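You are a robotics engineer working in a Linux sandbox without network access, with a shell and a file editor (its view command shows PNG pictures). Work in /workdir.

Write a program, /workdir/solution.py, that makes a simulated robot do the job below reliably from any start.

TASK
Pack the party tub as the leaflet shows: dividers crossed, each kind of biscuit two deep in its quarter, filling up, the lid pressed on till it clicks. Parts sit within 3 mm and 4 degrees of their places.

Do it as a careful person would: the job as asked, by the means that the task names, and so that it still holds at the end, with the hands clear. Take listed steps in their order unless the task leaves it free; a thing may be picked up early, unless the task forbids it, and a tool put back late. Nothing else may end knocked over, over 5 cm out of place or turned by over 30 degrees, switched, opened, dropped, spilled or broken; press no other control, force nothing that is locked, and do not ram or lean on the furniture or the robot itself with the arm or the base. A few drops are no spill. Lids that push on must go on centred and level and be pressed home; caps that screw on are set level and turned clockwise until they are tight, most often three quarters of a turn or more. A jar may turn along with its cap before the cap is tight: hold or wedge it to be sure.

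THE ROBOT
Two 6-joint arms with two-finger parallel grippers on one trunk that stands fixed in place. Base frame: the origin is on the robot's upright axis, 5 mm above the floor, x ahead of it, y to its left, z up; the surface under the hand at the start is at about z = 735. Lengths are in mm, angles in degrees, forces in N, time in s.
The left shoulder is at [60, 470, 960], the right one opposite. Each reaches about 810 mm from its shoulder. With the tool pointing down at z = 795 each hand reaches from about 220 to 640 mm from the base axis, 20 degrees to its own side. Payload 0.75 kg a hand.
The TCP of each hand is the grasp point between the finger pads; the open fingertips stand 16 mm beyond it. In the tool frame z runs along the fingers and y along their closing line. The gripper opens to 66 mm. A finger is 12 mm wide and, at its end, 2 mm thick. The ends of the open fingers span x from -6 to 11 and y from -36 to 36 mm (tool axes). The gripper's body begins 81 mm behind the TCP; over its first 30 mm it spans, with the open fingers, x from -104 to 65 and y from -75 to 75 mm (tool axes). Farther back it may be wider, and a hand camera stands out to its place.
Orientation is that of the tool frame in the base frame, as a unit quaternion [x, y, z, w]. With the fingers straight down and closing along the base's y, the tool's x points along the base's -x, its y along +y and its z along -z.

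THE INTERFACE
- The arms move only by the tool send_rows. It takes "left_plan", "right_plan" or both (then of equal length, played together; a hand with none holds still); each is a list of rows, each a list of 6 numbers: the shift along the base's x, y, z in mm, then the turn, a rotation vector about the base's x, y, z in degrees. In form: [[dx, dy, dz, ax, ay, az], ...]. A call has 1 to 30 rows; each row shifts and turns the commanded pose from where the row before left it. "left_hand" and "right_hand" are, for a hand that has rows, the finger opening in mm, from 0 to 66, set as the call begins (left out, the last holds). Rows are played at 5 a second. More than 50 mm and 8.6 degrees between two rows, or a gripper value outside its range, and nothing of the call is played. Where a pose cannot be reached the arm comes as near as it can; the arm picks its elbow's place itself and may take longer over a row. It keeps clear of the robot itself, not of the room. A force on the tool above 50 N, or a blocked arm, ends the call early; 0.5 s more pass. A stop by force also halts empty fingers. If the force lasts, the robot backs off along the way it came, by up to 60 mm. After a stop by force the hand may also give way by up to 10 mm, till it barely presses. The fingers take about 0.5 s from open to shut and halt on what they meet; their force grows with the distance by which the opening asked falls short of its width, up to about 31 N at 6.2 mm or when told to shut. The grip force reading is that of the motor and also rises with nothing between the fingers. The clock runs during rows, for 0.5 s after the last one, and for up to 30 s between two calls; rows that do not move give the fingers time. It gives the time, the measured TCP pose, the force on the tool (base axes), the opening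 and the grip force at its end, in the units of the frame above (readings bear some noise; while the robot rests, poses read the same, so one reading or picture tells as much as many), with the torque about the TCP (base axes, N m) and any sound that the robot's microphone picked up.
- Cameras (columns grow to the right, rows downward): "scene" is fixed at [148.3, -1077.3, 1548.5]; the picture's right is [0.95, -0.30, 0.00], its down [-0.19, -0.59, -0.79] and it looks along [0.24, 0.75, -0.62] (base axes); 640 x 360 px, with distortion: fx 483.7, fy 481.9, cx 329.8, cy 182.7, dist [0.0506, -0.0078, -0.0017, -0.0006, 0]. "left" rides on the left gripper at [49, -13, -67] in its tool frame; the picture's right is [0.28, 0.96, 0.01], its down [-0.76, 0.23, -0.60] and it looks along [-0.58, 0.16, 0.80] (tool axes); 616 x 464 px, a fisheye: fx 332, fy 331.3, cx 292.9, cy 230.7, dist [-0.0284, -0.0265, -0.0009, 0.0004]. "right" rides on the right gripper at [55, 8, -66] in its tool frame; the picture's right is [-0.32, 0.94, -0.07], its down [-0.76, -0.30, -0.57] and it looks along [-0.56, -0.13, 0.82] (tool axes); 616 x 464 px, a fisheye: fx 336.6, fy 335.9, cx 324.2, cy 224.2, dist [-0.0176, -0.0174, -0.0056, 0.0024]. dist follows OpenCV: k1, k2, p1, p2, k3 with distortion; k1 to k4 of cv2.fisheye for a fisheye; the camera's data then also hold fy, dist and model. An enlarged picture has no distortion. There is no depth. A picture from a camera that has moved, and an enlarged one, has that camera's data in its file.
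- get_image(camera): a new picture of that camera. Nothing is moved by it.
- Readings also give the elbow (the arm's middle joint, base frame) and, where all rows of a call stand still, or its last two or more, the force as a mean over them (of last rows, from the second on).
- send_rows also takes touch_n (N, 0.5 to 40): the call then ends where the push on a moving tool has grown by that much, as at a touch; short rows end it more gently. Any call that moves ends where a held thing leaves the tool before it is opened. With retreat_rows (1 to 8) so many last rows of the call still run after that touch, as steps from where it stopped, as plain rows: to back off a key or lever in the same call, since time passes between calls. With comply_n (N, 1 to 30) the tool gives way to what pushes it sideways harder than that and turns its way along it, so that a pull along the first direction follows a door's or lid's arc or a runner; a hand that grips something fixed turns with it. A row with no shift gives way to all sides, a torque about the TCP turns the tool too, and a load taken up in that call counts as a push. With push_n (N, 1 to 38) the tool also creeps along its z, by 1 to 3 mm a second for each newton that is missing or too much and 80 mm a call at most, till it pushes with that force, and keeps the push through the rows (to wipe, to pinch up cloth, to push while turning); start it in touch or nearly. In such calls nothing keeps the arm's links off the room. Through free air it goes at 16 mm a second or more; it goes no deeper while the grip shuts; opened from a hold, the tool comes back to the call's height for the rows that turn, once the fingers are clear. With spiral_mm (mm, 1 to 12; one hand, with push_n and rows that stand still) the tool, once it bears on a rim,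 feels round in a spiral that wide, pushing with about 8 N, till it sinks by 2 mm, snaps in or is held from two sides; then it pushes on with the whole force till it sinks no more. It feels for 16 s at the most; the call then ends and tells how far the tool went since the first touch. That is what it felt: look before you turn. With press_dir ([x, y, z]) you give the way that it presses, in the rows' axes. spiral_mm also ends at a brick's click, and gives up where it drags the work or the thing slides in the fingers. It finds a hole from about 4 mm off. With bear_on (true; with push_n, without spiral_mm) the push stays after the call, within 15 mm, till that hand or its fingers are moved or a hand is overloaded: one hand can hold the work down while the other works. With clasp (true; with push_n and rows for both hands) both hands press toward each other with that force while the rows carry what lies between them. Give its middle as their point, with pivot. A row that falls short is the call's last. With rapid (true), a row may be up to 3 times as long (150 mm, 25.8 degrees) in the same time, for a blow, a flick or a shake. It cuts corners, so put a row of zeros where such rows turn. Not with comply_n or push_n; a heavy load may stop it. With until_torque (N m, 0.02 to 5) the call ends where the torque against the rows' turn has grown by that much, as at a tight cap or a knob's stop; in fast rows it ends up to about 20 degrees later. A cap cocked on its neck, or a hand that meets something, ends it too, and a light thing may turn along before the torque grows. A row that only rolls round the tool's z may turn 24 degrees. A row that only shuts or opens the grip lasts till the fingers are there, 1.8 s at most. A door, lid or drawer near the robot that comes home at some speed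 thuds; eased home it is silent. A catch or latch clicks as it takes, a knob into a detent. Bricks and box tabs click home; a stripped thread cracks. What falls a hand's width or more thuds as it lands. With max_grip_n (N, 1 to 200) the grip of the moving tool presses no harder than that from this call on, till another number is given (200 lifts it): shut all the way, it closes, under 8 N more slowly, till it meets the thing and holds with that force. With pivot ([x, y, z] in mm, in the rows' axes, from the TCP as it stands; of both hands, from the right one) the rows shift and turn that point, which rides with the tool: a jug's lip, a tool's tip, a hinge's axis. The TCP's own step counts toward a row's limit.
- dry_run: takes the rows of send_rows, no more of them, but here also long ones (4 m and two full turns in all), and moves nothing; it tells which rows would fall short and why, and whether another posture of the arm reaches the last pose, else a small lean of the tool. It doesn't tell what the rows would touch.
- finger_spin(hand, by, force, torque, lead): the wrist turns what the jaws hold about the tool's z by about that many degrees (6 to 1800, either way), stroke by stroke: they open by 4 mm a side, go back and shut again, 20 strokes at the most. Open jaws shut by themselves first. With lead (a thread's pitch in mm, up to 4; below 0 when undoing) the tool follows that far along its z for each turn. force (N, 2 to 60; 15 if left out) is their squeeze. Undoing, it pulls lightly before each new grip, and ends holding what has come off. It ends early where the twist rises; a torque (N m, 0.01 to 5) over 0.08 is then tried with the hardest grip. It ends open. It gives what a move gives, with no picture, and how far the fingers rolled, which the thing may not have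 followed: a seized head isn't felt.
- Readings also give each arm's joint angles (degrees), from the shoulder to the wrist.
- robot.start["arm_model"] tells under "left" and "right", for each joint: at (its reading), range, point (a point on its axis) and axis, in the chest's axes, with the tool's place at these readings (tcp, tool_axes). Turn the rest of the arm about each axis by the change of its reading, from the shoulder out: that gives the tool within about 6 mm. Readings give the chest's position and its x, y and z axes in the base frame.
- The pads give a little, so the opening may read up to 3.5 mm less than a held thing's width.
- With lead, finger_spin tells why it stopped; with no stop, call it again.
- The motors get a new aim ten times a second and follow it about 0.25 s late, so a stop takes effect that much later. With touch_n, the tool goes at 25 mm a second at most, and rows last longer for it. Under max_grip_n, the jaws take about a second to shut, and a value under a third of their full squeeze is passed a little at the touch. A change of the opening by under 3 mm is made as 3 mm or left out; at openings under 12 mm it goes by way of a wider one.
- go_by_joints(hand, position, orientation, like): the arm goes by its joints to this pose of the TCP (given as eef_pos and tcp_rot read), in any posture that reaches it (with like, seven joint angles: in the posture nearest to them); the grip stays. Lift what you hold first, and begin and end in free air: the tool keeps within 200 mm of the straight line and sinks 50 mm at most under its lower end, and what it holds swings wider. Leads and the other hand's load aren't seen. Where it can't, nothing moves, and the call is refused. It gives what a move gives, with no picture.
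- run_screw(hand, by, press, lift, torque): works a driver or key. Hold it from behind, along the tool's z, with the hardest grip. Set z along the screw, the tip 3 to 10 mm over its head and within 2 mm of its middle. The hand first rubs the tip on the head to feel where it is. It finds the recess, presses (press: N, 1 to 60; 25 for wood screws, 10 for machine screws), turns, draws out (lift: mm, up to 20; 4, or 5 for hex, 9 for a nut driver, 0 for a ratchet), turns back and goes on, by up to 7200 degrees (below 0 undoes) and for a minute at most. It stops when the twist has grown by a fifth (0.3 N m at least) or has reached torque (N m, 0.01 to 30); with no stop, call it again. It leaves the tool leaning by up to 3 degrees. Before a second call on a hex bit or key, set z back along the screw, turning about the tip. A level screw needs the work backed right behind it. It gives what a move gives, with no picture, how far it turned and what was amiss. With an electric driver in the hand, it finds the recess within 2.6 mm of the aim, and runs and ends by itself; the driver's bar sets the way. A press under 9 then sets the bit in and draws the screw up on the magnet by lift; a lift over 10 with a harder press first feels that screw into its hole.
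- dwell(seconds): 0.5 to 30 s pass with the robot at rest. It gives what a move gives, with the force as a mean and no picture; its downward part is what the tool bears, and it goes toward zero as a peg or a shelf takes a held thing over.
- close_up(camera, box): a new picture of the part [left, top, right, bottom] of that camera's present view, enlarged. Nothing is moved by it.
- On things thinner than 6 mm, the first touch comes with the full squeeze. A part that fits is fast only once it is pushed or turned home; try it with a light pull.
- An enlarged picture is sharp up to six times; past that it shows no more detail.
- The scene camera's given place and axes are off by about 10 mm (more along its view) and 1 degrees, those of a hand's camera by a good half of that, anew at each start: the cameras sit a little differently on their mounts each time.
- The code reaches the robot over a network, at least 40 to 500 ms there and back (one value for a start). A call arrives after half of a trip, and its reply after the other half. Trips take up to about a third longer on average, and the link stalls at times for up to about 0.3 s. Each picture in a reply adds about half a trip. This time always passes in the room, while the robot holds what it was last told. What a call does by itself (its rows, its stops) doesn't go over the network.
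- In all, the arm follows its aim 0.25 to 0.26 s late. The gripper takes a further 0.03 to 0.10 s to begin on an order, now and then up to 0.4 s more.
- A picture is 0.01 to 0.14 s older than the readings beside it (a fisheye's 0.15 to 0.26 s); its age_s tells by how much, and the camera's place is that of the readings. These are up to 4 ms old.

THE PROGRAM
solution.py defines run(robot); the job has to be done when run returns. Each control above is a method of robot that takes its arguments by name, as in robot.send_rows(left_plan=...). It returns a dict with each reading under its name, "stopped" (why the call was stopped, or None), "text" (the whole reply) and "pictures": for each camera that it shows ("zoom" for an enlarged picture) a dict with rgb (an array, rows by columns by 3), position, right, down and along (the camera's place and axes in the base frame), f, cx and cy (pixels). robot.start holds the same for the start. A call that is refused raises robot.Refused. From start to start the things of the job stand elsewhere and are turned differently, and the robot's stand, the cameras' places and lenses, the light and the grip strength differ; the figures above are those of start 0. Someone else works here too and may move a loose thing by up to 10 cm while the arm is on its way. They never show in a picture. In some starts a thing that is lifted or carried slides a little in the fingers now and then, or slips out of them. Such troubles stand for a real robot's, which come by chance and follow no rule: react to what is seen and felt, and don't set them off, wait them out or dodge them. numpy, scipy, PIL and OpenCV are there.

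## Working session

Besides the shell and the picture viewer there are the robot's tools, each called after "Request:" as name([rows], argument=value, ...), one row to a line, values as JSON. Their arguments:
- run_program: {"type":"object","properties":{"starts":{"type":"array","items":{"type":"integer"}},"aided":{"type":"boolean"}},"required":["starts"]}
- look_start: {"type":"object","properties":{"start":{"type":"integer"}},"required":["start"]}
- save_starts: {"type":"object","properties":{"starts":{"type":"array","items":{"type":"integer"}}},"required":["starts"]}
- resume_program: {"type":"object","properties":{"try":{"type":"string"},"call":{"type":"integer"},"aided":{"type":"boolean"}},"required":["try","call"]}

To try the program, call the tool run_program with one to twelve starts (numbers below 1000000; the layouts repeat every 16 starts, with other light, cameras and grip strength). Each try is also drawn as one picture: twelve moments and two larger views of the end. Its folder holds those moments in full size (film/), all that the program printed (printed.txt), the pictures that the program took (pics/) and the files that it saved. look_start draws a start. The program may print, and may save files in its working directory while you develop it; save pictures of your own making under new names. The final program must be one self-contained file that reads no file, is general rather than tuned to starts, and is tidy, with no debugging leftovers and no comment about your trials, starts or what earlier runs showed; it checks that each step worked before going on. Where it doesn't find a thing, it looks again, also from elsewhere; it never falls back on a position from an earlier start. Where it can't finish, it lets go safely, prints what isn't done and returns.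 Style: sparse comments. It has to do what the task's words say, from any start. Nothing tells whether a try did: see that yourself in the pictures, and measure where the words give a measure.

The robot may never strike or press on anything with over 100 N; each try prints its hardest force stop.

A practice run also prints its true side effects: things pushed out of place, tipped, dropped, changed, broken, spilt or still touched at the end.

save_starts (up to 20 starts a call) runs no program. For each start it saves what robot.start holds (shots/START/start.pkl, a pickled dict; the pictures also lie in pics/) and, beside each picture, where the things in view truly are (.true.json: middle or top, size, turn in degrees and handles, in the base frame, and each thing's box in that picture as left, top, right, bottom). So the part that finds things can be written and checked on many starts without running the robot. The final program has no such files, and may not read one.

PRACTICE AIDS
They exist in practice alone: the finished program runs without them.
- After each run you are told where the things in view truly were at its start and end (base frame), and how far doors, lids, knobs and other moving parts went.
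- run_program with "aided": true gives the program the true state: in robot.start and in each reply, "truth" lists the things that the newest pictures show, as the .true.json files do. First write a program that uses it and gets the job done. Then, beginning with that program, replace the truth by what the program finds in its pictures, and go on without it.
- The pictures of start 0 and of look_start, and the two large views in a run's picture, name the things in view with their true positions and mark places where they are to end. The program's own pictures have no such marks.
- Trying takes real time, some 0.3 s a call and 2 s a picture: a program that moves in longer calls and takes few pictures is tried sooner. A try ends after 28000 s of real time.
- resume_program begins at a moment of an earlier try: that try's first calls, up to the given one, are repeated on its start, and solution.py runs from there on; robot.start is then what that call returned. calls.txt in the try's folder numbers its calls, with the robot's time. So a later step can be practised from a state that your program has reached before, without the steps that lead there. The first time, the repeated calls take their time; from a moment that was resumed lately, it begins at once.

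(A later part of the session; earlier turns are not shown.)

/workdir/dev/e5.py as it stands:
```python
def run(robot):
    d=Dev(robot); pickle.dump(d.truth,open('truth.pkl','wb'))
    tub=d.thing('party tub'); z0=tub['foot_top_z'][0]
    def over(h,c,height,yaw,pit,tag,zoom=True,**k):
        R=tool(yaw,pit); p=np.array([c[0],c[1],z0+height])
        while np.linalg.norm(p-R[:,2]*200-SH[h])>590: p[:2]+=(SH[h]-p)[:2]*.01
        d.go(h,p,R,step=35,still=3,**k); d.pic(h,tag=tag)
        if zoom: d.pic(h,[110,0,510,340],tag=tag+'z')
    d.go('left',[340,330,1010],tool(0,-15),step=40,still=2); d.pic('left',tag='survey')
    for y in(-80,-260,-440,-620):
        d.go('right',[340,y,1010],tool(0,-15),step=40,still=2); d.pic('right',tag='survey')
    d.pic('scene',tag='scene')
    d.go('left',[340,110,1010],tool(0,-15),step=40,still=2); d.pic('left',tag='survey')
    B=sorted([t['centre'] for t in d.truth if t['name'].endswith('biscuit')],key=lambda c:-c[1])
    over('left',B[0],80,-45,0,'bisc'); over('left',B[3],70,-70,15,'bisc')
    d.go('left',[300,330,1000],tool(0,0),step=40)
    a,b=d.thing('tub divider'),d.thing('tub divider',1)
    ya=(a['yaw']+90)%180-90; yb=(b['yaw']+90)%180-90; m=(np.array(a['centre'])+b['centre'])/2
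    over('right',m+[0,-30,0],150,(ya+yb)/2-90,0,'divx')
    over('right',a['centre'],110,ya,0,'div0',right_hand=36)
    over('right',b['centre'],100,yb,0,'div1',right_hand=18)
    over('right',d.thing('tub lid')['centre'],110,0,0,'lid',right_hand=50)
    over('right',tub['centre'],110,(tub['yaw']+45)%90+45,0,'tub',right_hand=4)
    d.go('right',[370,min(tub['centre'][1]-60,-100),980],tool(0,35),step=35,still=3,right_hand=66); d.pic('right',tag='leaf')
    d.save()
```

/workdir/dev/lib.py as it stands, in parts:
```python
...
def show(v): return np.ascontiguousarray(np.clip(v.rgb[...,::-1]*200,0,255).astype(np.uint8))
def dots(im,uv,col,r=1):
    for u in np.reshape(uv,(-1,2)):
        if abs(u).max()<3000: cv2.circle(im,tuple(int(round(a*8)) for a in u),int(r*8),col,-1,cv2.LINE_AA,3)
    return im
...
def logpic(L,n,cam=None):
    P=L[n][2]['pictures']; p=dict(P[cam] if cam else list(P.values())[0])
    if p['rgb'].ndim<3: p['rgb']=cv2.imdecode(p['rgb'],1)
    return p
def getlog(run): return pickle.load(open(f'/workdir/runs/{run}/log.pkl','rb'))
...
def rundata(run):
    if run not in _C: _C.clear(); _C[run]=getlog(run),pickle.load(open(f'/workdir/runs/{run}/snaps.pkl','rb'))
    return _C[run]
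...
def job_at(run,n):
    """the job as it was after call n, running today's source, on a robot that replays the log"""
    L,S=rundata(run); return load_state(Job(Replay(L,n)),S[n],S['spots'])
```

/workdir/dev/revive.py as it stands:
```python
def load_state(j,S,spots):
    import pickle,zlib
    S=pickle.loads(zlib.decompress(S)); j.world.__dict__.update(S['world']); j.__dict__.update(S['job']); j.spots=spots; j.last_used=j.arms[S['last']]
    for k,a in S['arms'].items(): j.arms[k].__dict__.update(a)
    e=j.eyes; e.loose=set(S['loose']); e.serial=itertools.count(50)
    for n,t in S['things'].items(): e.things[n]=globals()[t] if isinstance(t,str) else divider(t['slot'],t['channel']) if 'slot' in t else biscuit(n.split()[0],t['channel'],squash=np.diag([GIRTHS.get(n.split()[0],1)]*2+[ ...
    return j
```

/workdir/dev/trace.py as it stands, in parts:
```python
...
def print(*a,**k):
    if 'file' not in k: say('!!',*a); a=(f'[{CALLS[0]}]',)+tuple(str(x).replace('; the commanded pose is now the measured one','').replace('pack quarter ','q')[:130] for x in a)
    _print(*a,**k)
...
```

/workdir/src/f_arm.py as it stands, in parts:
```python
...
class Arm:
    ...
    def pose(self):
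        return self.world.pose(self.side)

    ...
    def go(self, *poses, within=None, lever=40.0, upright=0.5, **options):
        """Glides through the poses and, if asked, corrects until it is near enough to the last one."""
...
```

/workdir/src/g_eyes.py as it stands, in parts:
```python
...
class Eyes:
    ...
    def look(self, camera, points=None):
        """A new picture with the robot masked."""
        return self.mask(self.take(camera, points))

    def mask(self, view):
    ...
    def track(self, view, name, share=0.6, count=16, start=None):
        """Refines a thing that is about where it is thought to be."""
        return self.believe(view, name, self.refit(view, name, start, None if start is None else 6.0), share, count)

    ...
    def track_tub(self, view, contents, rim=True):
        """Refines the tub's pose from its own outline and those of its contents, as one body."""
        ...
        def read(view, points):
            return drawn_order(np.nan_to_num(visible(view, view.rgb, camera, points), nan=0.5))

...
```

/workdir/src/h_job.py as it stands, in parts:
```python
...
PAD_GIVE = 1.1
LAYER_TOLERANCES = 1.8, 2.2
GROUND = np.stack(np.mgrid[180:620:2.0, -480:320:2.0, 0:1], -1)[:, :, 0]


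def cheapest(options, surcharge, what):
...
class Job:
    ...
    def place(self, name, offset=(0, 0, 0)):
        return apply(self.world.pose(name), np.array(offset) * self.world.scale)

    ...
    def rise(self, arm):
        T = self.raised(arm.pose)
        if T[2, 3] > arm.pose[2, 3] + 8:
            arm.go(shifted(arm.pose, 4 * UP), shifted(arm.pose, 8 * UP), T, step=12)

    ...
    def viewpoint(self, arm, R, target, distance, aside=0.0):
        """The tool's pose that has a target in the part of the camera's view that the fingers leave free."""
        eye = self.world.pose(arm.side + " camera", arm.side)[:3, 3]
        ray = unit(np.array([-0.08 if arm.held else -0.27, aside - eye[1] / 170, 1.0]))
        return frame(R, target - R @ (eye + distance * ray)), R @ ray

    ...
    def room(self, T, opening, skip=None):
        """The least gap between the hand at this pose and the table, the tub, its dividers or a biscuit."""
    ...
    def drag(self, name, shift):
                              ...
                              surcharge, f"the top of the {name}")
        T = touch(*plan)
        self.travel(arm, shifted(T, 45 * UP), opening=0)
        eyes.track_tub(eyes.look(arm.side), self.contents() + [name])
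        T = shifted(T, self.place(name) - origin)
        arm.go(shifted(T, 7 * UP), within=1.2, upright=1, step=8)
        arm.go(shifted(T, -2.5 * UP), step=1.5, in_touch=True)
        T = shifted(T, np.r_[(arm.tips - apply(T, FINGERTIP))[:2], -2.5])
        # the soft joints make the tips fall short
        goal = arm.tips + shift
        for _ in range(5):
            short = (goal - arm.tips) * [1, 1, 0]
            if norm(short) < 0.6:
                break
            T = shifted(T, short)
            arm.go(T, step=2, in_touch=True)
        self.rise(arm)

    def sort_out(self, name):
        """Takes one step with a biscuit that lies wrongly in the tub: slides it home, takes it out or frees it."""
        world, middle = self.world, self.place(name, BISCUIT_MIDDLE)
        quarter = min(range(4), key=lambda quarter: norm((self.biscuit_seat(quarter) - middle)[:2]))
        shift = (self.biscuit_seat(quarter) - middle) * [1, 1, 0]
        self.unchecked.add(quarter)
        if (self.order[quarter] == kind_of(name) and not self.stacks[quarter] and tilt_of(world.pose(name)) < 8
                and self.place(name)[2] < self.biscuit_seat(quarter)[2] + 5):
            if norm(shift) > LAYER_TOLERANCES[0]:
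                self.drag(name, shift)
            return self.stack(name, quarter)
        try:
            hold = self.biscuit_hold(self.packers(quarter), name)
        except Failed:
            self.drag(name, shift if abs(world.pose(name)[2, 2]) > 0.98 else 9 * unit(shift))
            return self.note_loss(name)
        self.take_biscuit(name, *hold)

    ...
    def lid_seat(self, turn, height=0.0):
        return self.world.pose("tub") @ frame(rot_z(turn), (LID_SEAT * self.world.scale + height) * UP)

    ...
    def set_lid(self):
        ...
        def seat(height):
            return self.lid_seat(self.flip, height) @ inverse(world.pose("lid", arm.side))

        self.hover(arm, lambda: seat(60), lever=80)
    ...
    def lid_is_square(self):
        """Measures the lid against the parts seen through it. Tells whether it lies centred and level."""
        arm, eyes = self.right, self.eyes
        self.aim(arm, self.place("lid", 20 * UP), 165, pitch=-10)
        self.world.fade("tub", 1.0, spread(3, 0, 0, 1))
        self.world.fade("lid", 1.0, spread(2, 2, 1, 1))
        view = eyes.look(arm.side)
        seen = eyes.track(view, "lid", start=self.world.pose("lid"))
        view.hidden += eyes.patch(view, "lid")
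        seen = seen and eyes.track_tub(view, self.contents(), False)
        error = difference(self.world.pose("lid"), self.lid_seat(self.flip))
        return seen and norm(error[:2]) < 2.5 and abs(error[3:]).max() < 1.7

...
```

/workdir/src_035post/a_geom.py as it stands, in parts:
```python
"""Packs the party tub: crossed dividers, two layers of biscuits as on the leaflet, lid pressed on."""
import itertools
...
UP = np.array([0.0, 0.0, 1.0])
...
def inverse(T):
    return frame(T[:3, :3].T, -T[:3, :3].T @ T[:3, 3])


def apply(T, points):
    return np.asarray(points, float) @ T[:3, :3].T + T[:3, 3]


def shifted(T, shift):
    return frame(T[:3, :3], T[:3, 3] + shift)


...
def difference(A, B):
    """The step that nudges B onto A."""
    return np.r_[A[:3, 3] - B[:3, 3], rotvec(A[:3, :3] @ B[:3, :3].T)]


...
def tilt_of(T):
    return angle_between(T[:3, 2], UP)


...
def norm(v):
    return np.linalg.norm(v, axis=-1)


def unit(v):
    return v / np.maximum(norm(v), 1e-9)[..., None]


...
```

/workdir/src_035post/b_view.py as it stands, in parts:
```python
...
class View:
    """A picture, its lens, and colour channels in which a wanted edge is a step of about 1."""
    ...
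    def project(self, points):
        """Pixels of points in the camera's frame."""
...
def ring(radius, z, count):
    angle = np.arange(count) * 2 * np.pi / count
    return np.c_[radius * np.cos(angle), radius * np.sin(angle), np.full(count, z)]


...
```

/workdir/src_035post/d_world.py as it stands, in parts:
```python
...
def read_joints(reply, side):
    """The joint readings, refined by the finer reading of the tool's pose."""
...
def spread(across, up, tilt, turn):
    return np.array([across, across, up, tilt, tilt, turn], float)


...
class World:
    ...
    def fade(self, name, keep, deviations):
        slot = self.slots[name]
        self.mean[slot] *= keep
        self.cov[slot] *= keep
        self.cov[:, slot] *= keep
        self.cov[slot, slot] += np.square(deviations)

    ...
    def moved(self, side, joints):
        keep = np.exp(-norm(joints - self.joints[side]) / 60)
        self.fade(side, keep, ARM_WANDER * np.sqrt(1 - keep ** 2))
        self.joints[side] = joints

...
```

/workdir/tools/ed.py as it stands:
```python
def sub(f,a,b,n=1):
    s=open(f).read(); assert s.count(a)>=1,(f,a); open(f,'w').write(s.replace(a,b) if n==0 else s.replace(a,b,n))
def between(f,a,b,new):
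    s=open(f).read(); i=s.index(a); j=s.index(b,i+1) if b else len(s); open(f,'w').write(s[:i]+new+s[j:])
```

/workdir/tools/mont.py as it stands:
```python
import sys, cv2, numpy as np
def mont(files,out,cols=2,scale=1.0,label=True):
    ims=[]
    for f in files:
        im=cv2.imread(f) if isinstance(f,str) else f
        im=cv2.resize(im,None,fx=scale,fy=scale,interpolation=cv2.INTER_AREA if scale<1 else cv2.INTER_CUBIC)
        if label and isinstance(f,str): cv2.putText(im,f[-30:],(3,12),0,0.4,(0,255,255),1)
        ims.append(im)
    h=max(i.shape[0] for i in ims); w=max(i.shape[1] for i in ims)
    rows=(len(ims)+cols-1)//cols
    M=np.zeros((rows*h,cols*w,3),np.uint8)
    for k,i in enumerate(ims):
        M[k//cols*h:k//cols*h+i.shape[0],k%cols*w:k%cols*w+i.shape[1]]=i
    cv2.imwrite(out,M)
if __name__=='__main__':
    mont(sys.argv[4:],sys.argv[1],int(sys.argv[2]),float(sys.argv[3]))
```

View /workdir/view/a.png

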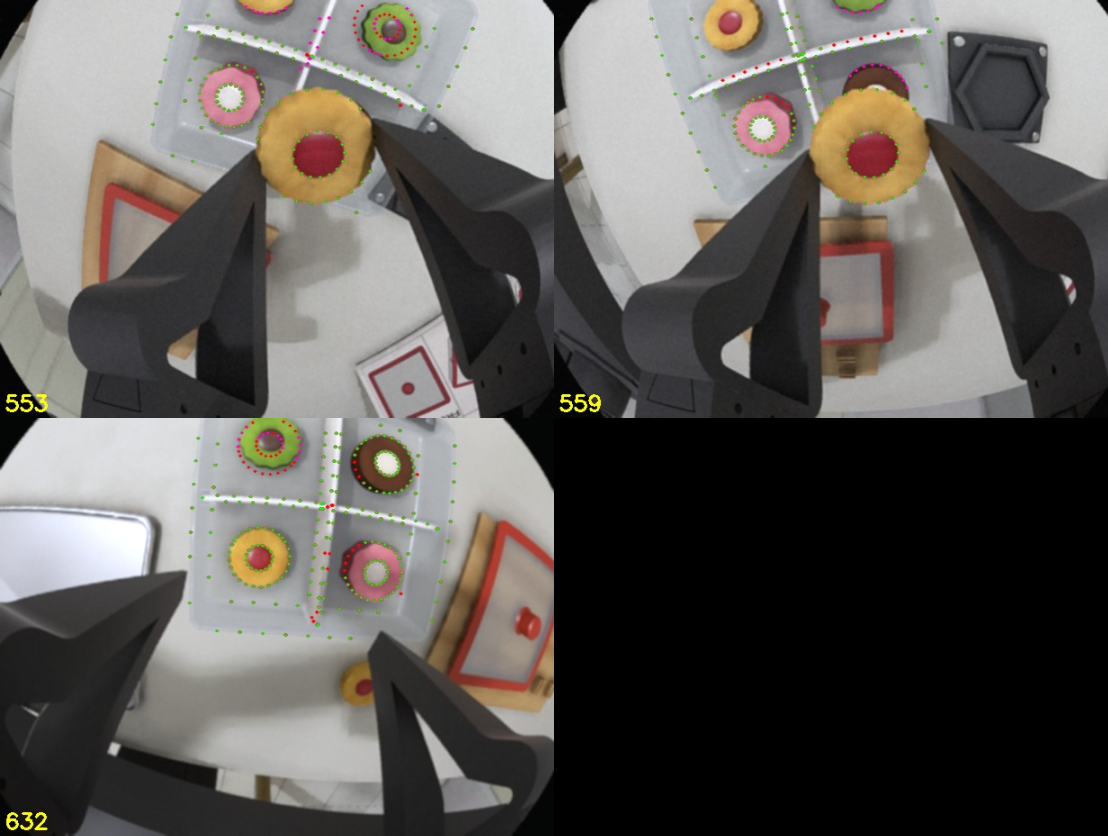

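```bash
cd /workdir && cat > dev/t1.py <<'EOF'
exec(open('/workdir/dev/lib.py').read())
import re
for f in sorted(glob.glob('runs/0[23]*/trace.txt')):
    run=f.split('/')[1]; lines=open(f).read().split('\n')
    ds=[(int(re.match(r'\[(\d+)\]',l).group(1)),l.split('drag ')[1]) for l in lines if '== drag' in l]
    if not ds or not os.path.exists(f'runs/{run}/log.pkl'): continue
    L=getlog(run)
    for n,name in ds:
        looks_=[i for i in range(n+1,len(L)) if L[i][0]=='get_image' and L[i][2].get('truth')][:2]
        if len(looks_)<2: continue
        a,b=looks_; side=L[a][1]['camera']
        def get(i,nm): return [np.array(t['centre']) for t in L[i][2]['truth'] if t['name'].startswith(nm)]
        A,B=get(a,name[:4]),get(b,name[:4])
        P=np.array([L[i][2][side+'_eef_pos'] for i in range(a+1,b)]); F=np.array([L[i][2][side+'_force'] for i in range(a+1,b)])
        low=[i for i in range(len(P)) if P[i,2]<P[:,2].min()+3]
        mv=max((y-x for x,y in zip(A,B)),key=norm) if len(A)==len(B) else None
        print(run,n,name[:4],side,'tips',P[low[-1]]-P[low[0]],'biscuit',mv,'tub',get(b,'party')[0]-get(a,'party')[0],'n',len(low),'Fz',F[low,2].round(0))
EOF
python3 dev/t1.py
```

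```text
023_start48 143 butt left tips [ 1.10 -4.40  0.20] biscuit [ 2.00 -4.00  0.00] tub [ 0.00  0.00  0.00] n 2 Fz [ 10.00   7.00]
023_start49 214 butt right tips [-9.70  5.00 -0.10] biscuit [ 0.00  0.00  0.00] tub [ 0.00  0.00  0.00] n 2 Fz [ 5.00 -8.00]
023_start52 158 stra right tips [ 0.00 -0.90  0.30] biscuit [ 1.00  1.00  0.00] tub [ 0.00  0.00  0.00] n 2 Fz [ 8.00 -4.00]
023_start52 166 stra right tips [-2.00 -2.80  0.10] biscuit [ 0.00 -1.00  0.00] tub [ 0.00  0.00  0.00] n 2 Fz [ 6.00 -5.00]
023_start52 174 stra right tips [-0.40 -0.80  0.30] biscuit [-1.00  0.00  0.00] tub [ 0.00  0.00  0.00] n 2 Fz [ 9.00 -5.00]
023_start52 242 choc right tips [ 1.30 -0.70 -0.10] biscuit [ 2.00  0.00  0.00] tub [ 0.00  0.00  0.00] n 2 Fz [ 6.00 -6.00]
023_start52 251 choc right tips [-0.30 -1.80  0.50] biscuit [ 1.00  1.00  0.00] tub [ 0.00  0.00  0.00] n 2 Fz [ 8.00 -6.00]
023_start52 259 choc right tips [ 0.60 -0.50 -1.20] biscuit [-1.00 -2.00  0.00] tub [ 0.00  0.00  0.00] n 3 Fz [ 3.00  6.00 -5.00]
024_start37 183 choc right tips [-1.10 -0.30  0.20] biscuit [-1.00 -1.00  0.00] tub [ 0.00  0.00  0.00] n 6 Fz [ 7.00 -1.00  1.00  1.00  4.00  4.00]
024_start49 113 butt right tips [-0.10  2.60 -0.10] biscuit [ 0.00  3.00  0.00] tub [ 0.00  1.00  0.00] n 6 Fz [ 16.00  15.00  15.00  15.00  17.00  15.00]
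024_start49 144 stra right tips [ 1.90  0.80 -0.10] biscuit [ 3.00  2.00  0.00] tub [ 0.00  0.00  0.00] n 6 Fz [ 17.00  10.00  12.00   9.00   1.00   6.00]
024_start51 368 pand right tips [-0.80 -1.80  0.40] biscuit [ 0.00 -1.00  0.00] tub [ 0.00  0.00  0.00] n 2 Fz [ 7.00 -4.00]
024_start52 113 butt left tips [ 0.30 -3.10 -0.20] biscuit [ 1.00 -4.00  0.00] tub [ 0.00  0.00  0.00] n 4 Fz [ 8.00  7.00  9.00  3.00]
024_start52 162 stra right tips [-1.90  0.60  0.00] biscuit [ 0.00  1.00  0.00] tub [ 0.00  0.00  0.00] n 6 Fz [ 8.00  7.00 10.00 -4.00  8.00  6.00]
024_start52 174 stra right tips [-1.20 -1.80  0.50] biscuit [-2.00 -2.00  0.00] tub [ 1.00  0.00  0.00] n 4 Fz [10.00  5.00 -3.00  7.00]
034_start37 200 choc right tips [-1.40 -1.60  0.70] biscuit [ 0.00  0.00  0.00] tub [ 0.00  0.00  0.00] n 3 Fz [ 4.00 -6.00 -6.00]
034_start37 214 choc right tips [-1.20 -1.20  0.10] biscuit [ 0.00  0.00  0.00] tub [ 0.00  0.00  0.00] n 3 Fz [ 6.00  3.00 -5.00]
034_start37 223 choc right tips [-1.60 -1.70  0.30] biscuit [ 0.00  1.00  0.00] tub [ 0.00  0.00  0.00] n 3 Fz [ 6.00 -7.00 -6.00]
034_start37 232 choc right tips [-1.30 -1.20  0.30] biscuit [ 0.00 -1.00  0.00] tub [ 0.00  0.00  0.00] n 3 Fz [ 7.00 -5.00 -5.00]
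034_start37 242 choc right tips [-1.70 -1.70  0.30] biscuit [-1.00  0.00  0.00] tub [ 1.00  0.00  0.00] n 3 Fz [ 7.00 -6.00 -5.00]
035_start64 117 butt left tips [ 1.40  2.60  0.00] biscuit [ 2.00  2.00  0.00] tub [ 1.00  1.00  0.00] n 5 Fz [ 10.00   7.00   1.00   8.00   8.00]
035_start64 275 butt right tips [ 1.20  1.70 -0.20] biscuit [ 1.00  1.00  0.00] tub [-1.00 -1.00  0.00] n 6 Fz [  8.00   6.00   9.00  10.00   1.00   6.00]Traceback (most recent call last):
  File "/workdir/dev/t1.py", line 14, in <module>
    P=np.array([L[i][2][side+'_eef_pos'] for i in range(a+1,b)]); F=np.array([L[i][2][side+'_force'] for i in range(a+1,b)])
                ~~~~~~~^^^^^^^^^^^^^^^^^
KeyError: 'right_eef_pos'
```

```bash
cd /workdir && sed -i "s/for i in range(a+1,b)\])/for i in range(a+1,b) if L[i][0]=='send_rows'])/g; s/runs\/0\[23\]\*/runs\/03[45]*/" dev/t1.py && sed -i "s/        print(run,n,name\[:4\]/        if n in (528,621,634,643,200): print(P-P[low[0]])\n        print(run,n,name[:4]/" dev/t1.py && python3 dev/t1.py | grep -v start64 | cut -c1-200
```

```text
[[ -1.80  -0.40   6.90]
 [ -0.90   0.30   9.20]
 [ -0.10   1.20   9.30]
 [ -2.20  -0.90   8.30]
 [  0.30   0.30  11.10]
 [  0.00   0.00   8.10]
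 [  0.00   0.00   0.00]
 [ -0.20   0.40   0.10]
 [ -1.40  -1.60   0.70]
 [ -0.30   0.00  80.40]
 [ -9.10 -17.90 107.80]]
034_start37 200 choc right tips [-1.40 -1.60  0.70] biscuit [ 0.00  0.00  0.00] tub [ 0.00  0.00  0.00] n 3 Fz [ 4.00 -6.00 -6.00]
034_start37 214 choc right tips [-1.20 -1.20  0.10] biscuit [ 0.00  0.00  0.00] tub [ 0.00  0.00  0.00] n 3 Fz [ 6.00  3.00 -5.00]
034_start37 223 choc right tips [-1.60 -1.70  0.30] biscuit [ 0.00  1.00  0.00] tub [ 0.00  0.00  0.00] n 3 Fz [ 6.00 -7.00 -6.00]
034_start37 232 choc right tips [-1.30 -1.20  0.30] biscuit [ 0.00 -1.00  0.00] tub [ 0.00  0.00  0.00] n 3 Fz [ 7.00 -5.00 -5.00]
034_start37 242 choc right tips [-1.70 -1.70  0.30] biscuit [-1.00  0.00  0.00] tub [ 1.00  0.00  0.00] n 3 Fz [ 7.00 -6.00 -5.00]
035_start65 271 pand right tips [-100.70  286.60   -2.90] biscuit [ 1.00  2.00 -1.00] tub [ 0.00  0.00  0.00] n 5 Fz [ 9.00  6.00  8.00  4.00  4.00]
035_start69 220 pand left tips [-2.90  1.10  0.40] biscuit [-2.00  0.00  0.00] tub [ 0.00  0.00  0.00] n 3 Fz [ 8.00 -4.00 -5.00]
[[ -0.10   0.10   7.40]
 [  0.00   0.00   0.00]
 [ -5.10   0.60   0.20]
 [ -5.40   1.00  -0.30]
 [ -5.90   1.00  -0.40]
 [ -5.40  -0.30  79.20]
 [-82.10 -29.60  94.50]]
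035_start69 528 pand left tips [-5.90  1.00 -0.40] biscuit [-2.00  0.00 -1.00] tub [ 0.00  0.00  0.00] n 4 Fz [ 8.00 -6.00 -0.00  1.00]
035_start69 610 butt right tips [ 1.40  1.20 -1.10] biscuit [ 2.00  1.00 -1.00] tub [ 0.00  0.00  0.00] n 6 Fz [ 7.00  4.00 -5.00  2.00  4.00  4.00]
[[ -1.40   1.90   5.70]
 [ -0.60   0.30   6.80]
 [  0.00   0.00   0.00]
 [ -4.50  -2.20   0.20]
 [ -5.40  -1.00   0.10]
 [ -5.40  -2.40  77.20]
 [-81.90 -31.90  97.30]]
035_start69 621 pand left tips [-5.40 -1.00  0.10] biscuit [-1.00  0.00  0.00] tub [ 0.00  0.00  0.00] n 3 Fz [ 6.00 -6.00 -7.00]
[[ -0.50  -0.10   8.40]
 [  0.00   0.00   0.00]
 [ -2.60  -1.20   0.40]
 [ -3.60  -0.80   0.30]
 [ -3.90  -0.90  77.70]
 [-22.40   0.00  97.80]]
035_start69 634 pand left tips [-3.60 -0.80  0.30] biscuit [-1.00 -1.00  0.00] tub [ 0.00  0.00  0.00] n 3 Fz [ 7.00 -6.00 -6.00]
[[  1.00  -1.00   7.40]
 [  0.00   0.00   0.00]
 [ -1.70   0.30   0.60]
 [ -2.10  -0.10  77.90]
 [-21.30  -0.90  98.00]]
035_start69 643 pand left tips [-1.70  0.30  0.60] biscuit [-1.00  0.00  0.00] tub [ 0.00  0.00  0.00] n 2 Fz [ 7.00 -6.00]
035_start72 194 pand right tips [ 0.70  0.50  0.00] biscuit [ 3.00 -1.00  0.00] tub [ 0.00  0.00  0.00] n 6 Fz [ 7.00  9.00 -5.00 -6.00  7.00  6.00]
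035_start72 206 pand right tips [-5.30  3.60 -0.10] biscuit [ 0.00  2.00  0.00] tub [ 0.00  0.00  0.00] n 6 Fz [ 8.00  3.00 -6.00  7.00  2.00  7.00]
035_start72 218 pand right tips [-4.80  0.50 -0.10] biscuit [-2.00  0.00  0.00] tub [ 0.00  0.00  0.00] n 6 Fz [ 7.00  7.00 -4.00 -5.00  7.00  5.00]
035_start72 231 pand right tips [-4.50  0.60  0.40] biscuit [-5.00  1.00  0.00] tub [ 0.00  0.00  0.00] n 6 Fz [ 10.00   2.00   1.00   7.00   8.00   4.00]
035_start72 243 pand right tips [ 2.50 -0.90  0.10] biscuit [ 2.00 -1.00  0.00] tub [ 0.00  0.00  0.00] n 5 Fz [ 7.00  6.00  3.00 -6.00  2.00]
```

```bash
cd /workdir && python3 - <<'EOF'
import sys; sys.path.insert(0,'tools')
from ed import *
sub('src/h_job.py','''        ray = unit(np.array([-0.08 if arm.held else -0.27, aside - eye[1] / 170, 1.0]))
''','''        ray = unit(np.array([-0.27, (0.45 * np.sign(eye[1]) if arm.held else aside) - eye[1] / 170, 1.0]))
''')
between('src/h_job.py','''        # the soft joints make the tips fall short''','    def sort_out','''        # the play in the joints makes the tips fall short, so the camera tells how far is left
        goal = self.world.pose(name, "tub")[:3, 3] + shift @ self.world.pose("tub")[:3, :3]
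        for _ in range(4):
            T = shifted(T, shift * [1, 1, 0] - 0.25 * UP)
            arm.go(T, step=2, in_touch=True)
            self.world.fade(arm.side, 1.0, spread(2, 1, 0.6, 0.2))
            self.world.fade(name, 1.0, spread(norm(shift), 0, 0, 0))
            view = eyes.look(arm.side)
            seen = eyes.track_tub(view, self.fitted) and eyes.track(view, name)
            shift = apply(self.world.pose("tub"), goal) - self.place(name)
            if not seen or norm(shift[:2]) < 0.9 or self.room(shifted(T, shift), 0, name) < 0:
                break
        self.rise(arm)

''')
EOF
cat > dev/t1.py <<'EOF'
exec(open('/workdir/dev/lib.py').read())
run='035_start69'
L,S=rundata(run); ims=[]
for n,side in ((553,'right'),(684,'left')):
    n=min(i for i in range(n,len(L)) if L[i][0]=='get_image')
    job=job_at(run,n); v=job.eyes.mask(View(logpic(L,n),side)); im=show(v)
    C=job.world.pose(side+' camera',side); eye=C[:3,3]
    for x in (-0.27,-0.2):
      for a,col in ((0.45,(0,0,255)),(-0.45,(255,0,0))):
        ray=unit(np.array([x,a*np.sign(eye[1])-eye[1]/170,1.0])); dots(im,v.project(apply(inverse(C),eye+185*ray+ring(35,0,30))),col)
    ims.append(im)
mont(ims,'view/a.png',2,0.8)
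EOF
python3 dev/t1.py
```

```text
(no output)
```

View /workdir/view/a.png

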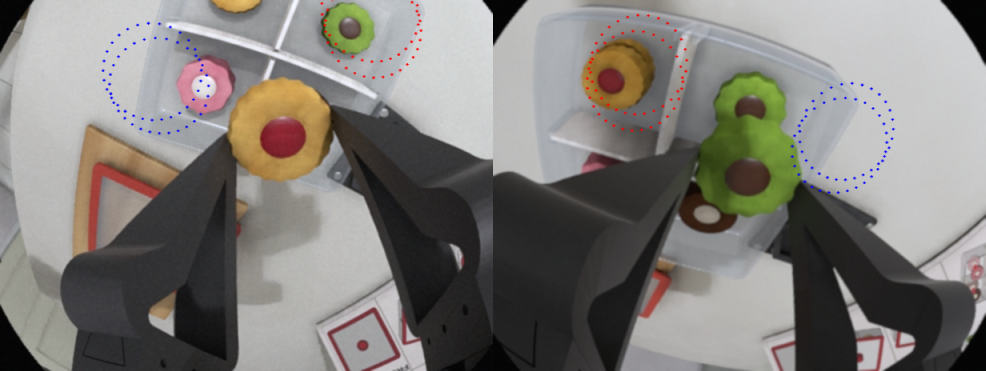

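```bash
cd /workdir && sed -i 's/(0.45 \* np.sign(eye\[1\]) if arm.held/(-0.45 * np.sign(eye[1]) if arm.held/' src/h_job.py && grep -H "LID est" runs/03[45]*/trace.txt runs/024*/trace.txt | sed -E 's/runs\///; s/\/trace.txt.//; s/ +/ /g' | cut -c1-150; for r in 63 64 65; do grep -B7 "LID est False" runs/035_start$r/trace.txt | grep " fit " | sed -E 's/ +/ /g'; done
```

```text
034_start34[350] LID est True [ 0.1 0.1 1.5 0.1 -0.1 -0.6] | true [0.0 0.0 2.0] 0.0 0
034_start37[434] LID est True [ 0.3 -0.4 2.3 0.5 -0.5 0.2] | true [0.0 0.0 2.0] 0.0 0
034_start52[465] LID est True [-0.2 -0.2 1.9 -0.3 -0.0 0.2] | true [1.0 0.0 2.0] 0.0 0
034_start56[475] LID est True [ 0.4 -0.0 1.6 -0.2 0.4 -0.3] | true [0.0 0.0 1.4] 0.0 0
035_start56[415] LID est True [ 0.4 -0.3 1.3 0.0 0.3 -0.4] | true [0.0 0.0 1.4] -1.0 0
035_start62[426] LID est True [ 0.1 0.3 2.0 0.2 -0.2 0.0] | true [0.0 0.0 2.1] 0.0 0
035_start63[370] LID est True [ 2.4 -0.5 4.3 0.0 -1.5 0.1] | true [1.0 0.0 4.3] 0.0 2
035_start63[385] LID est False [ 3.1 -0.8 4.7 -0.2 -2.0 -0.1] | true [2.0 0.0 4.3] 0.0 2
035_start63[407] LID est True [ 0.8 0.2 1.6 0.9 0.1 -0.1] | true [0.0 0.0 1.3] 0.0 0
035_start64[484] LID est False [ 1.4 -0.2 3.9 -0.3 -1.8 0.2] | true [1.0 0.0 4.4] 1.0 2
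035_start64[503] LID est True [ 0.2 -0.0 1.9 0.6 0.1 -0.1] | true [0.0 0.0 1.4] -1.0 0
035_start65[417] LID est False [ 2.9 -0.7 4.8 -0.6 -2.3 -0.6] | true [ 2.0 -1.0 4.6] 0.0 2
035_start65[436] LID est True [ 0.2 -0.5 2.5 -0.2 0.3 -0.3] | true [-1.0 0.0 1.6] 0.0 0
035_start67[510] LID est True [-0.1 -0.6 1.9 -0.4 -0.1 0.0] | true [0.0 0.0 2.4] 0.0 0
035_start68[395] LID est True [-0.2 -0.6 2.3 0.2 0.2 0.2] | true [0.0 0.0 1.9] 0.0 0
035_start69[717] LID est True [ 0.1 -0.4 2.1 -0.5 -0.4 0.1] | true [0.0 0.0 2.1] 0.0 0
035_start70[313] LID est True [-0.2 0.1 1.5 -0.1 -0.2 0.0] | true [-1.0 0.0 1.3] 0.0 0
035_start71[492] LID est True [0.5 0.0 2.0 0.2 0.2 0.0] | true [0.0 0.0 2.1] 0.0 0
035_start72[435] LID est True [ 0.6 -0.6 1.7 -0.1 0.1 -0.4] | true [0.0 0.0 1.2] 0.0 0
024_start37[393] LID est True [ 0.2 -0.6 2.4 0.4 -0.3 -0.0] | true [0.0 0.0 2.0] 0.0 0
024_start48[399] LID est True [ 0.2 0.2 1.7 0.3 -0.6 0.1] | true [0.0 0.0 1.4] 0.0 0
024_start49[327] LID est True [ 0.7 -0.6 1.3 0.1 0.3 -0.6] | true [0.0 0.0 2.0] 0.0 0
024_start51[488] LID est False [ 2.3 0.3 4.6 0.3 -2.4 0.3] | true [2.0 1.0 4.4] 0.0 2
024_start51[512] LID est True [ 0.3 -0.7 2.2 0.1 -0.2 0.1] | true [0.0 0.0 2.4] 0.0 0
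024_start52[426] LID est True [ 0.4 0.1 1.9 -0.3 0.0 0.1] | true [0.0 0.0 2.0] 0.0 0
024_start61[444] LID est True [0.4 0.1 2.3 0.1 0.4 0.0] | true [1.0 0.0 1.5] 0.0 0
[385] fit right lid n49/67 share 0.73 surprise 0.6
[385] fit right tub n170/183 share 0.93 surprise 0.4
[484] fit right lid n68/73 share 0.93 surprise 1.0
[484] fit right tub n197/203 share 0.97 surprise 0.2
[417] fit right lid n44/68 share 0.65 surprise 1.4
[417] fit right tub n190/204 share 0.93 surprise 0.9
```

```bash
cd /workdir && cat > dev/t1.py <<'EOF'
exec(open('/workdir/dev/lib.py').read())
import re
np.set_printoptions(precision=1)
for f in sorted(glob.glob('runs/03[45]*/trace.txt')):
    run=f.split('/')[1]; lines=open(f).read().split('\n')
    es=[(int(re.match(r'\[(\d+)\]',l).group(1)),l) for l in lines if 'LID est' in l]
    if not es: continue
    L,S=rundata(run); done=set()
    for n,l in es:
        rel=max(i for i in range(n) if L[i][0]=='send_rows' and 38<L[i][1].get('right_hand',0)<45.9)
        if rel in done: continue
        done.add(rel)
        w=max(i for i in range(rel) if L[i][0]=='get_image')
        job=job_at(run,w); W=job.world
        T={t['name']:t for t in L[w][2]['truth']}
        est=difference(W.pose('lid'),job.lid_seat(job.flip))
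        tr=np.subtract(T['tub lid']['centre'],T['party tub']['centre'])-[0,0,32.1*W.scale]
        out=[]
        for i in (rel-2,rel-1):
            W.moved('right',read_joints(L[i][2],'right')); out.append(difference(W.pose('lid'),job.lid_seat(job.flip)))
        print(run[4:],'BAD' if float(re.findall(r'-?\d+\.\d',l)[2])>3.3 else '   ','true-est',tr-est[:3],'t',T['tub lid']['tilt'],'at11',out[0][:3],'rel',out[1],'pitch %.0f'%(180-tilt_of(job.right.pose)),'toolx',job.right.pose[:2,0],job.place('tub')[:2].round())
EOF
python3 dev/t1.py
```

```text
start34     true-est [ 0.4 -0.2 -0.1] t 0 at11 [ 0.5 -0.9 12.0] rel [-0.5 -0.3  2.3 -0.1  0.1 -0.0] pitch 0 toolx [-0.1 -1.0] [ 313.0 -286.0]Traceback (most recent call last):
  File "/workdir/dev/t1.py", line 17, in <module>
    tr=np.subtract(T['tub lid']['centre'],T['party tub']['centre'])-[0,0,32.1*W.scale]
                   ~^^^^^^^^^^^
KeyError: 'tub lid'
```

```bash
cd /workdir && sed -i "s/        tr=np.subtract/        T.setdefault('tub lid',dict(centre=[np.nan]*3,tilt=-1)); T.setdefault('party tub',T['tub lid']); tr=np.subtract/" dev/t1.py && python3 dev/t1.py
```

```text
start34     true-est [ 0.4 -0.2 -0.1] t 0 at11 [ 0.5 -0.9 12.0] rel [-0.5 -0.3  2.3 -0.1  0.1 -0.0] pitch 0 toolx [-0.1 -1.0] [ 313.0 -286.0]
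start37     true-est [ nan  nan  nan] t -1 at11 [  1.0   0.3  12.0] rel [ 0.3 -0.5  2.2 -0.1  0.1  0.2] pitch 0 toolx [-0.9 -0.4] [417.0 -33.0]
start52     true-est [ 0.0  0.0  0.5] t 0 at11 [ 0.2 -1.1 11.8] rel [ 0.8 -0.1  4.5  0.2 -0.1  0.1] pitch 0 toolx [-0.1 -1.0] [424.0 -43.0]
start56     true-est [ 0.3  0.3  0.0] t 0 at11 [-0.3  0.1 10.4] rel [ 0.8  0.8  5.5 -0.1 -0.1  0.1] pitch 1 toolx [-1.0 -0.3] [ 463.0 -195.0]
start56     true-est [ 0.5 -0.0 -0.3] t 0 at11 [  0.2   0.1  10.8] rel [ 0.3 -0.0  5.1  0.1  0.0  0.0] pitch 1 toolx [-1.0 -0.3] [ 465.0 -194.0]
start62     true-est [ 1.5  0.7 -0.1] t 0 at11 [-0.6  1.0 10.5] rel [ 0.1  0.8  5.2  0.3 -0.1  0.2] pitch 0 toolx [ 0.0 -1.0] [327.0 -76.0]
start63 BAD true-est [ 0.2 -0.3 -0.8] t 0 at11 [ 0.2 -0.2 10.2] rel [ 2.1  0.6  7.5  0.2 -0.5  0.2] pitch 0 toolx [-0.2 -1.0] [ 440.0 -219.0]
start63     true-est [ 0.4  0.4 -0.9] t 0 at11 [-0.7 -0.2 10.8] rel [ 0.2  0.5  2.6  0.0 -0.1  0.2] pitch 0 toolx [-0.1 -1.0] [ 441.0 -218.0]
start64 BAD true-est [ 0.6  0.6  0.0] t 1 at11 [ 0.9 -0.1 11.3] rel [ 2.1  1.1  7.0  0.3 -0.3  0.1] pitch 0 toolx [-0.2 -1.0] [383.0 -72.0]
start64     true-est [ 0.8 -0.1 -0.6] t 0 at11 [  0.4   0.3  11.6] rel [ 0.6  0.4  3.2  0.0 -0.3  0.1] pitch 0 toolx [-0.2 -1.0] [383.0 -72.0]
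start65 BAD true-est [ 0.1 -0.8 -0.9] t 0 at11 [ 0.6 -0.2 10.8] rel [ 1.2  0.0  5.1  0.2 -0.2  0.1] pitch 0 toolx [-1.0  0.1] [ 397.0 -344.0]
start65     true-est [ 0.7 -0.5 -0.1] t 0 at11 [ 0.2 -0.8 11.3] rel [-0.1 -0.6  2.1 -0.1 -0.1 -0.1] pitch 0 toolx [-1.0  0.1] [ 397.0 -344.0]
start67     true-est [ 1.1 -0.4 -0.1] t 0 at11 [ 0.2 -0.9 11.0] rel [-0.6 -0.2  2.0  0.2 -0.1  0.0] pitch 0 toolx [-1.0 -0.1] [ 489.0 -115.0]
start68     true-est [ 0.5  0.0 -0.1] t 0 at11 [ 0.6 -0.2 11.2] rel [-0.1 -0.6  2.1 -0.2  0.2  0.1] pitch 1 toolx [-0.2 -1.0] [423.0 -43.0]
start69     true-est [-0.2  0.3 -0.0] t 0 at11 [ 0.2 -0.4 10.4] rel [ 0.8  1.0  4.9  0.3 -0.3  0.1] pitch 1 toolx [-1.0 -0.3] [425.0 -35.0]
start70     true-est [-0.3  0.5 -0.1] t 0 at11 [ 0.6 -0.4 11.4] rel [-0.2  0.1  2.1  0.1  0.1  0.1] pitch 1 toolx [-0.2 -1.0] [ 334.0 -245.0]
start71     true-est [ 0.3 -0.2  0.3] t 0 at11 [ 0.3 -0.5 10.9] rel [ 1.2  0.5  2.6  0.2 -0.1  0.0] pitch 1 toolx [-1.0  0.2] [ 373.0 -254.0]
start72     true-est [-0.3 -0.1 -0.2] t 0 at11 [  0.0   0.4  10.6] rel [ 0.1 -0.3  2.4 -0.1  0.0 -0.0] pitch 1 toolx [-1.0 -0.3] [ 465.0 -191.0]
```

```bash
cd /workdir && python3 - <<'EOF'
import sys; sys.path.insert(0,'tools')
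from ed import *
sub('src/h_job.py','''            return self.lid_seat(self.flip, height) @ inverse(world.pose("lid", arm.side))
''','''            return shifted(self.lid_seat(self.flip, height), -LID_DRIFT) @ inverse(world.pose("lid", arm.side))
''')
sub('src/h_job.py','''LAYER_TOLERANCES = 1.8, 2.2
''','''LAYER_TOLERANCES = 1.8, 2.2
# the loaded hand swings outward as it comes down
LID_DRIFT = np.array([0.7, 0.2, 0.0])
''')
sub('src/h_job.py','norm(error[:2]) < 2.5 and abs(error[3:]).max() < 1.7','norm(error[:3]) < 3.6 and abs(error[3:]).max() < 1.5')
EOF
tools/build.sh dev/trace.py && python3 -c "import ast;ast.parse(open('solution.py').read())" && cat tools/score.py | head -40
```

```text
2382 solution.py
# score.py run... : end state from the newest truth in each aided log, and what was placed when
import sys,pickle,numpy as np
def rz(a): a=np.radians(a); return np.array([[np.cos(a),-np.sin(a)],[np.sin(a),np.cos(a)]])
def state(T):
    tub=[t for t in T if t['name']=='party tub']
    if not tub: return ''
    tub=tub[0]; k=tub['size'][0]/160; yaw=(tub['yaw']+45)%90-45; out=[]
    for t in T:
        p=(np.array(t['centre'][:2])-tub['centre'][:2])@rz(yaw); z=t['foot_top_z'][0]-tub['foot_top_z'][0]
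        if abs(p).max()>90 or t is tub: continue
        if t['name'].endswith(' biscuit'): e=p-np.sign(p)*39.4*k; out.append(f"{t['name'][:2]}{'FB'[int(p[0]>0)]}{'RL'[int(p[1]>0)]} z{z:.0f} ({e[0]:.1f},{e[1]:.1f}){'!' if np.hypot(*e)>2.7 else ''}"+(f" tilt{t['tilt']}" if t['tilt']>1 else ''))
        elif 'divider' in t['name'] or 'lid' in t['name']: out.append(f"{t['name'][4:7]} z{z:.0f} ({p[0]:.1f},{p[1]:.1f}) y{(t['yaw']-yaw+45)%90-45:.0f} t{t['tilt']}")
    return '; '.join(out)
if __name__=='__main__':
    for run in sys.argv[1:]:
        L=pickle.load(open(f'/workdir/runs/{run}/log.pkl','rb'))
        T=[r['truth'] for _,_,r in L if r.get('truth') and r.get('pictures') and any(t['name']=='party tub' for t in r['truth'])]
        print(run,state(T[-1]))
```

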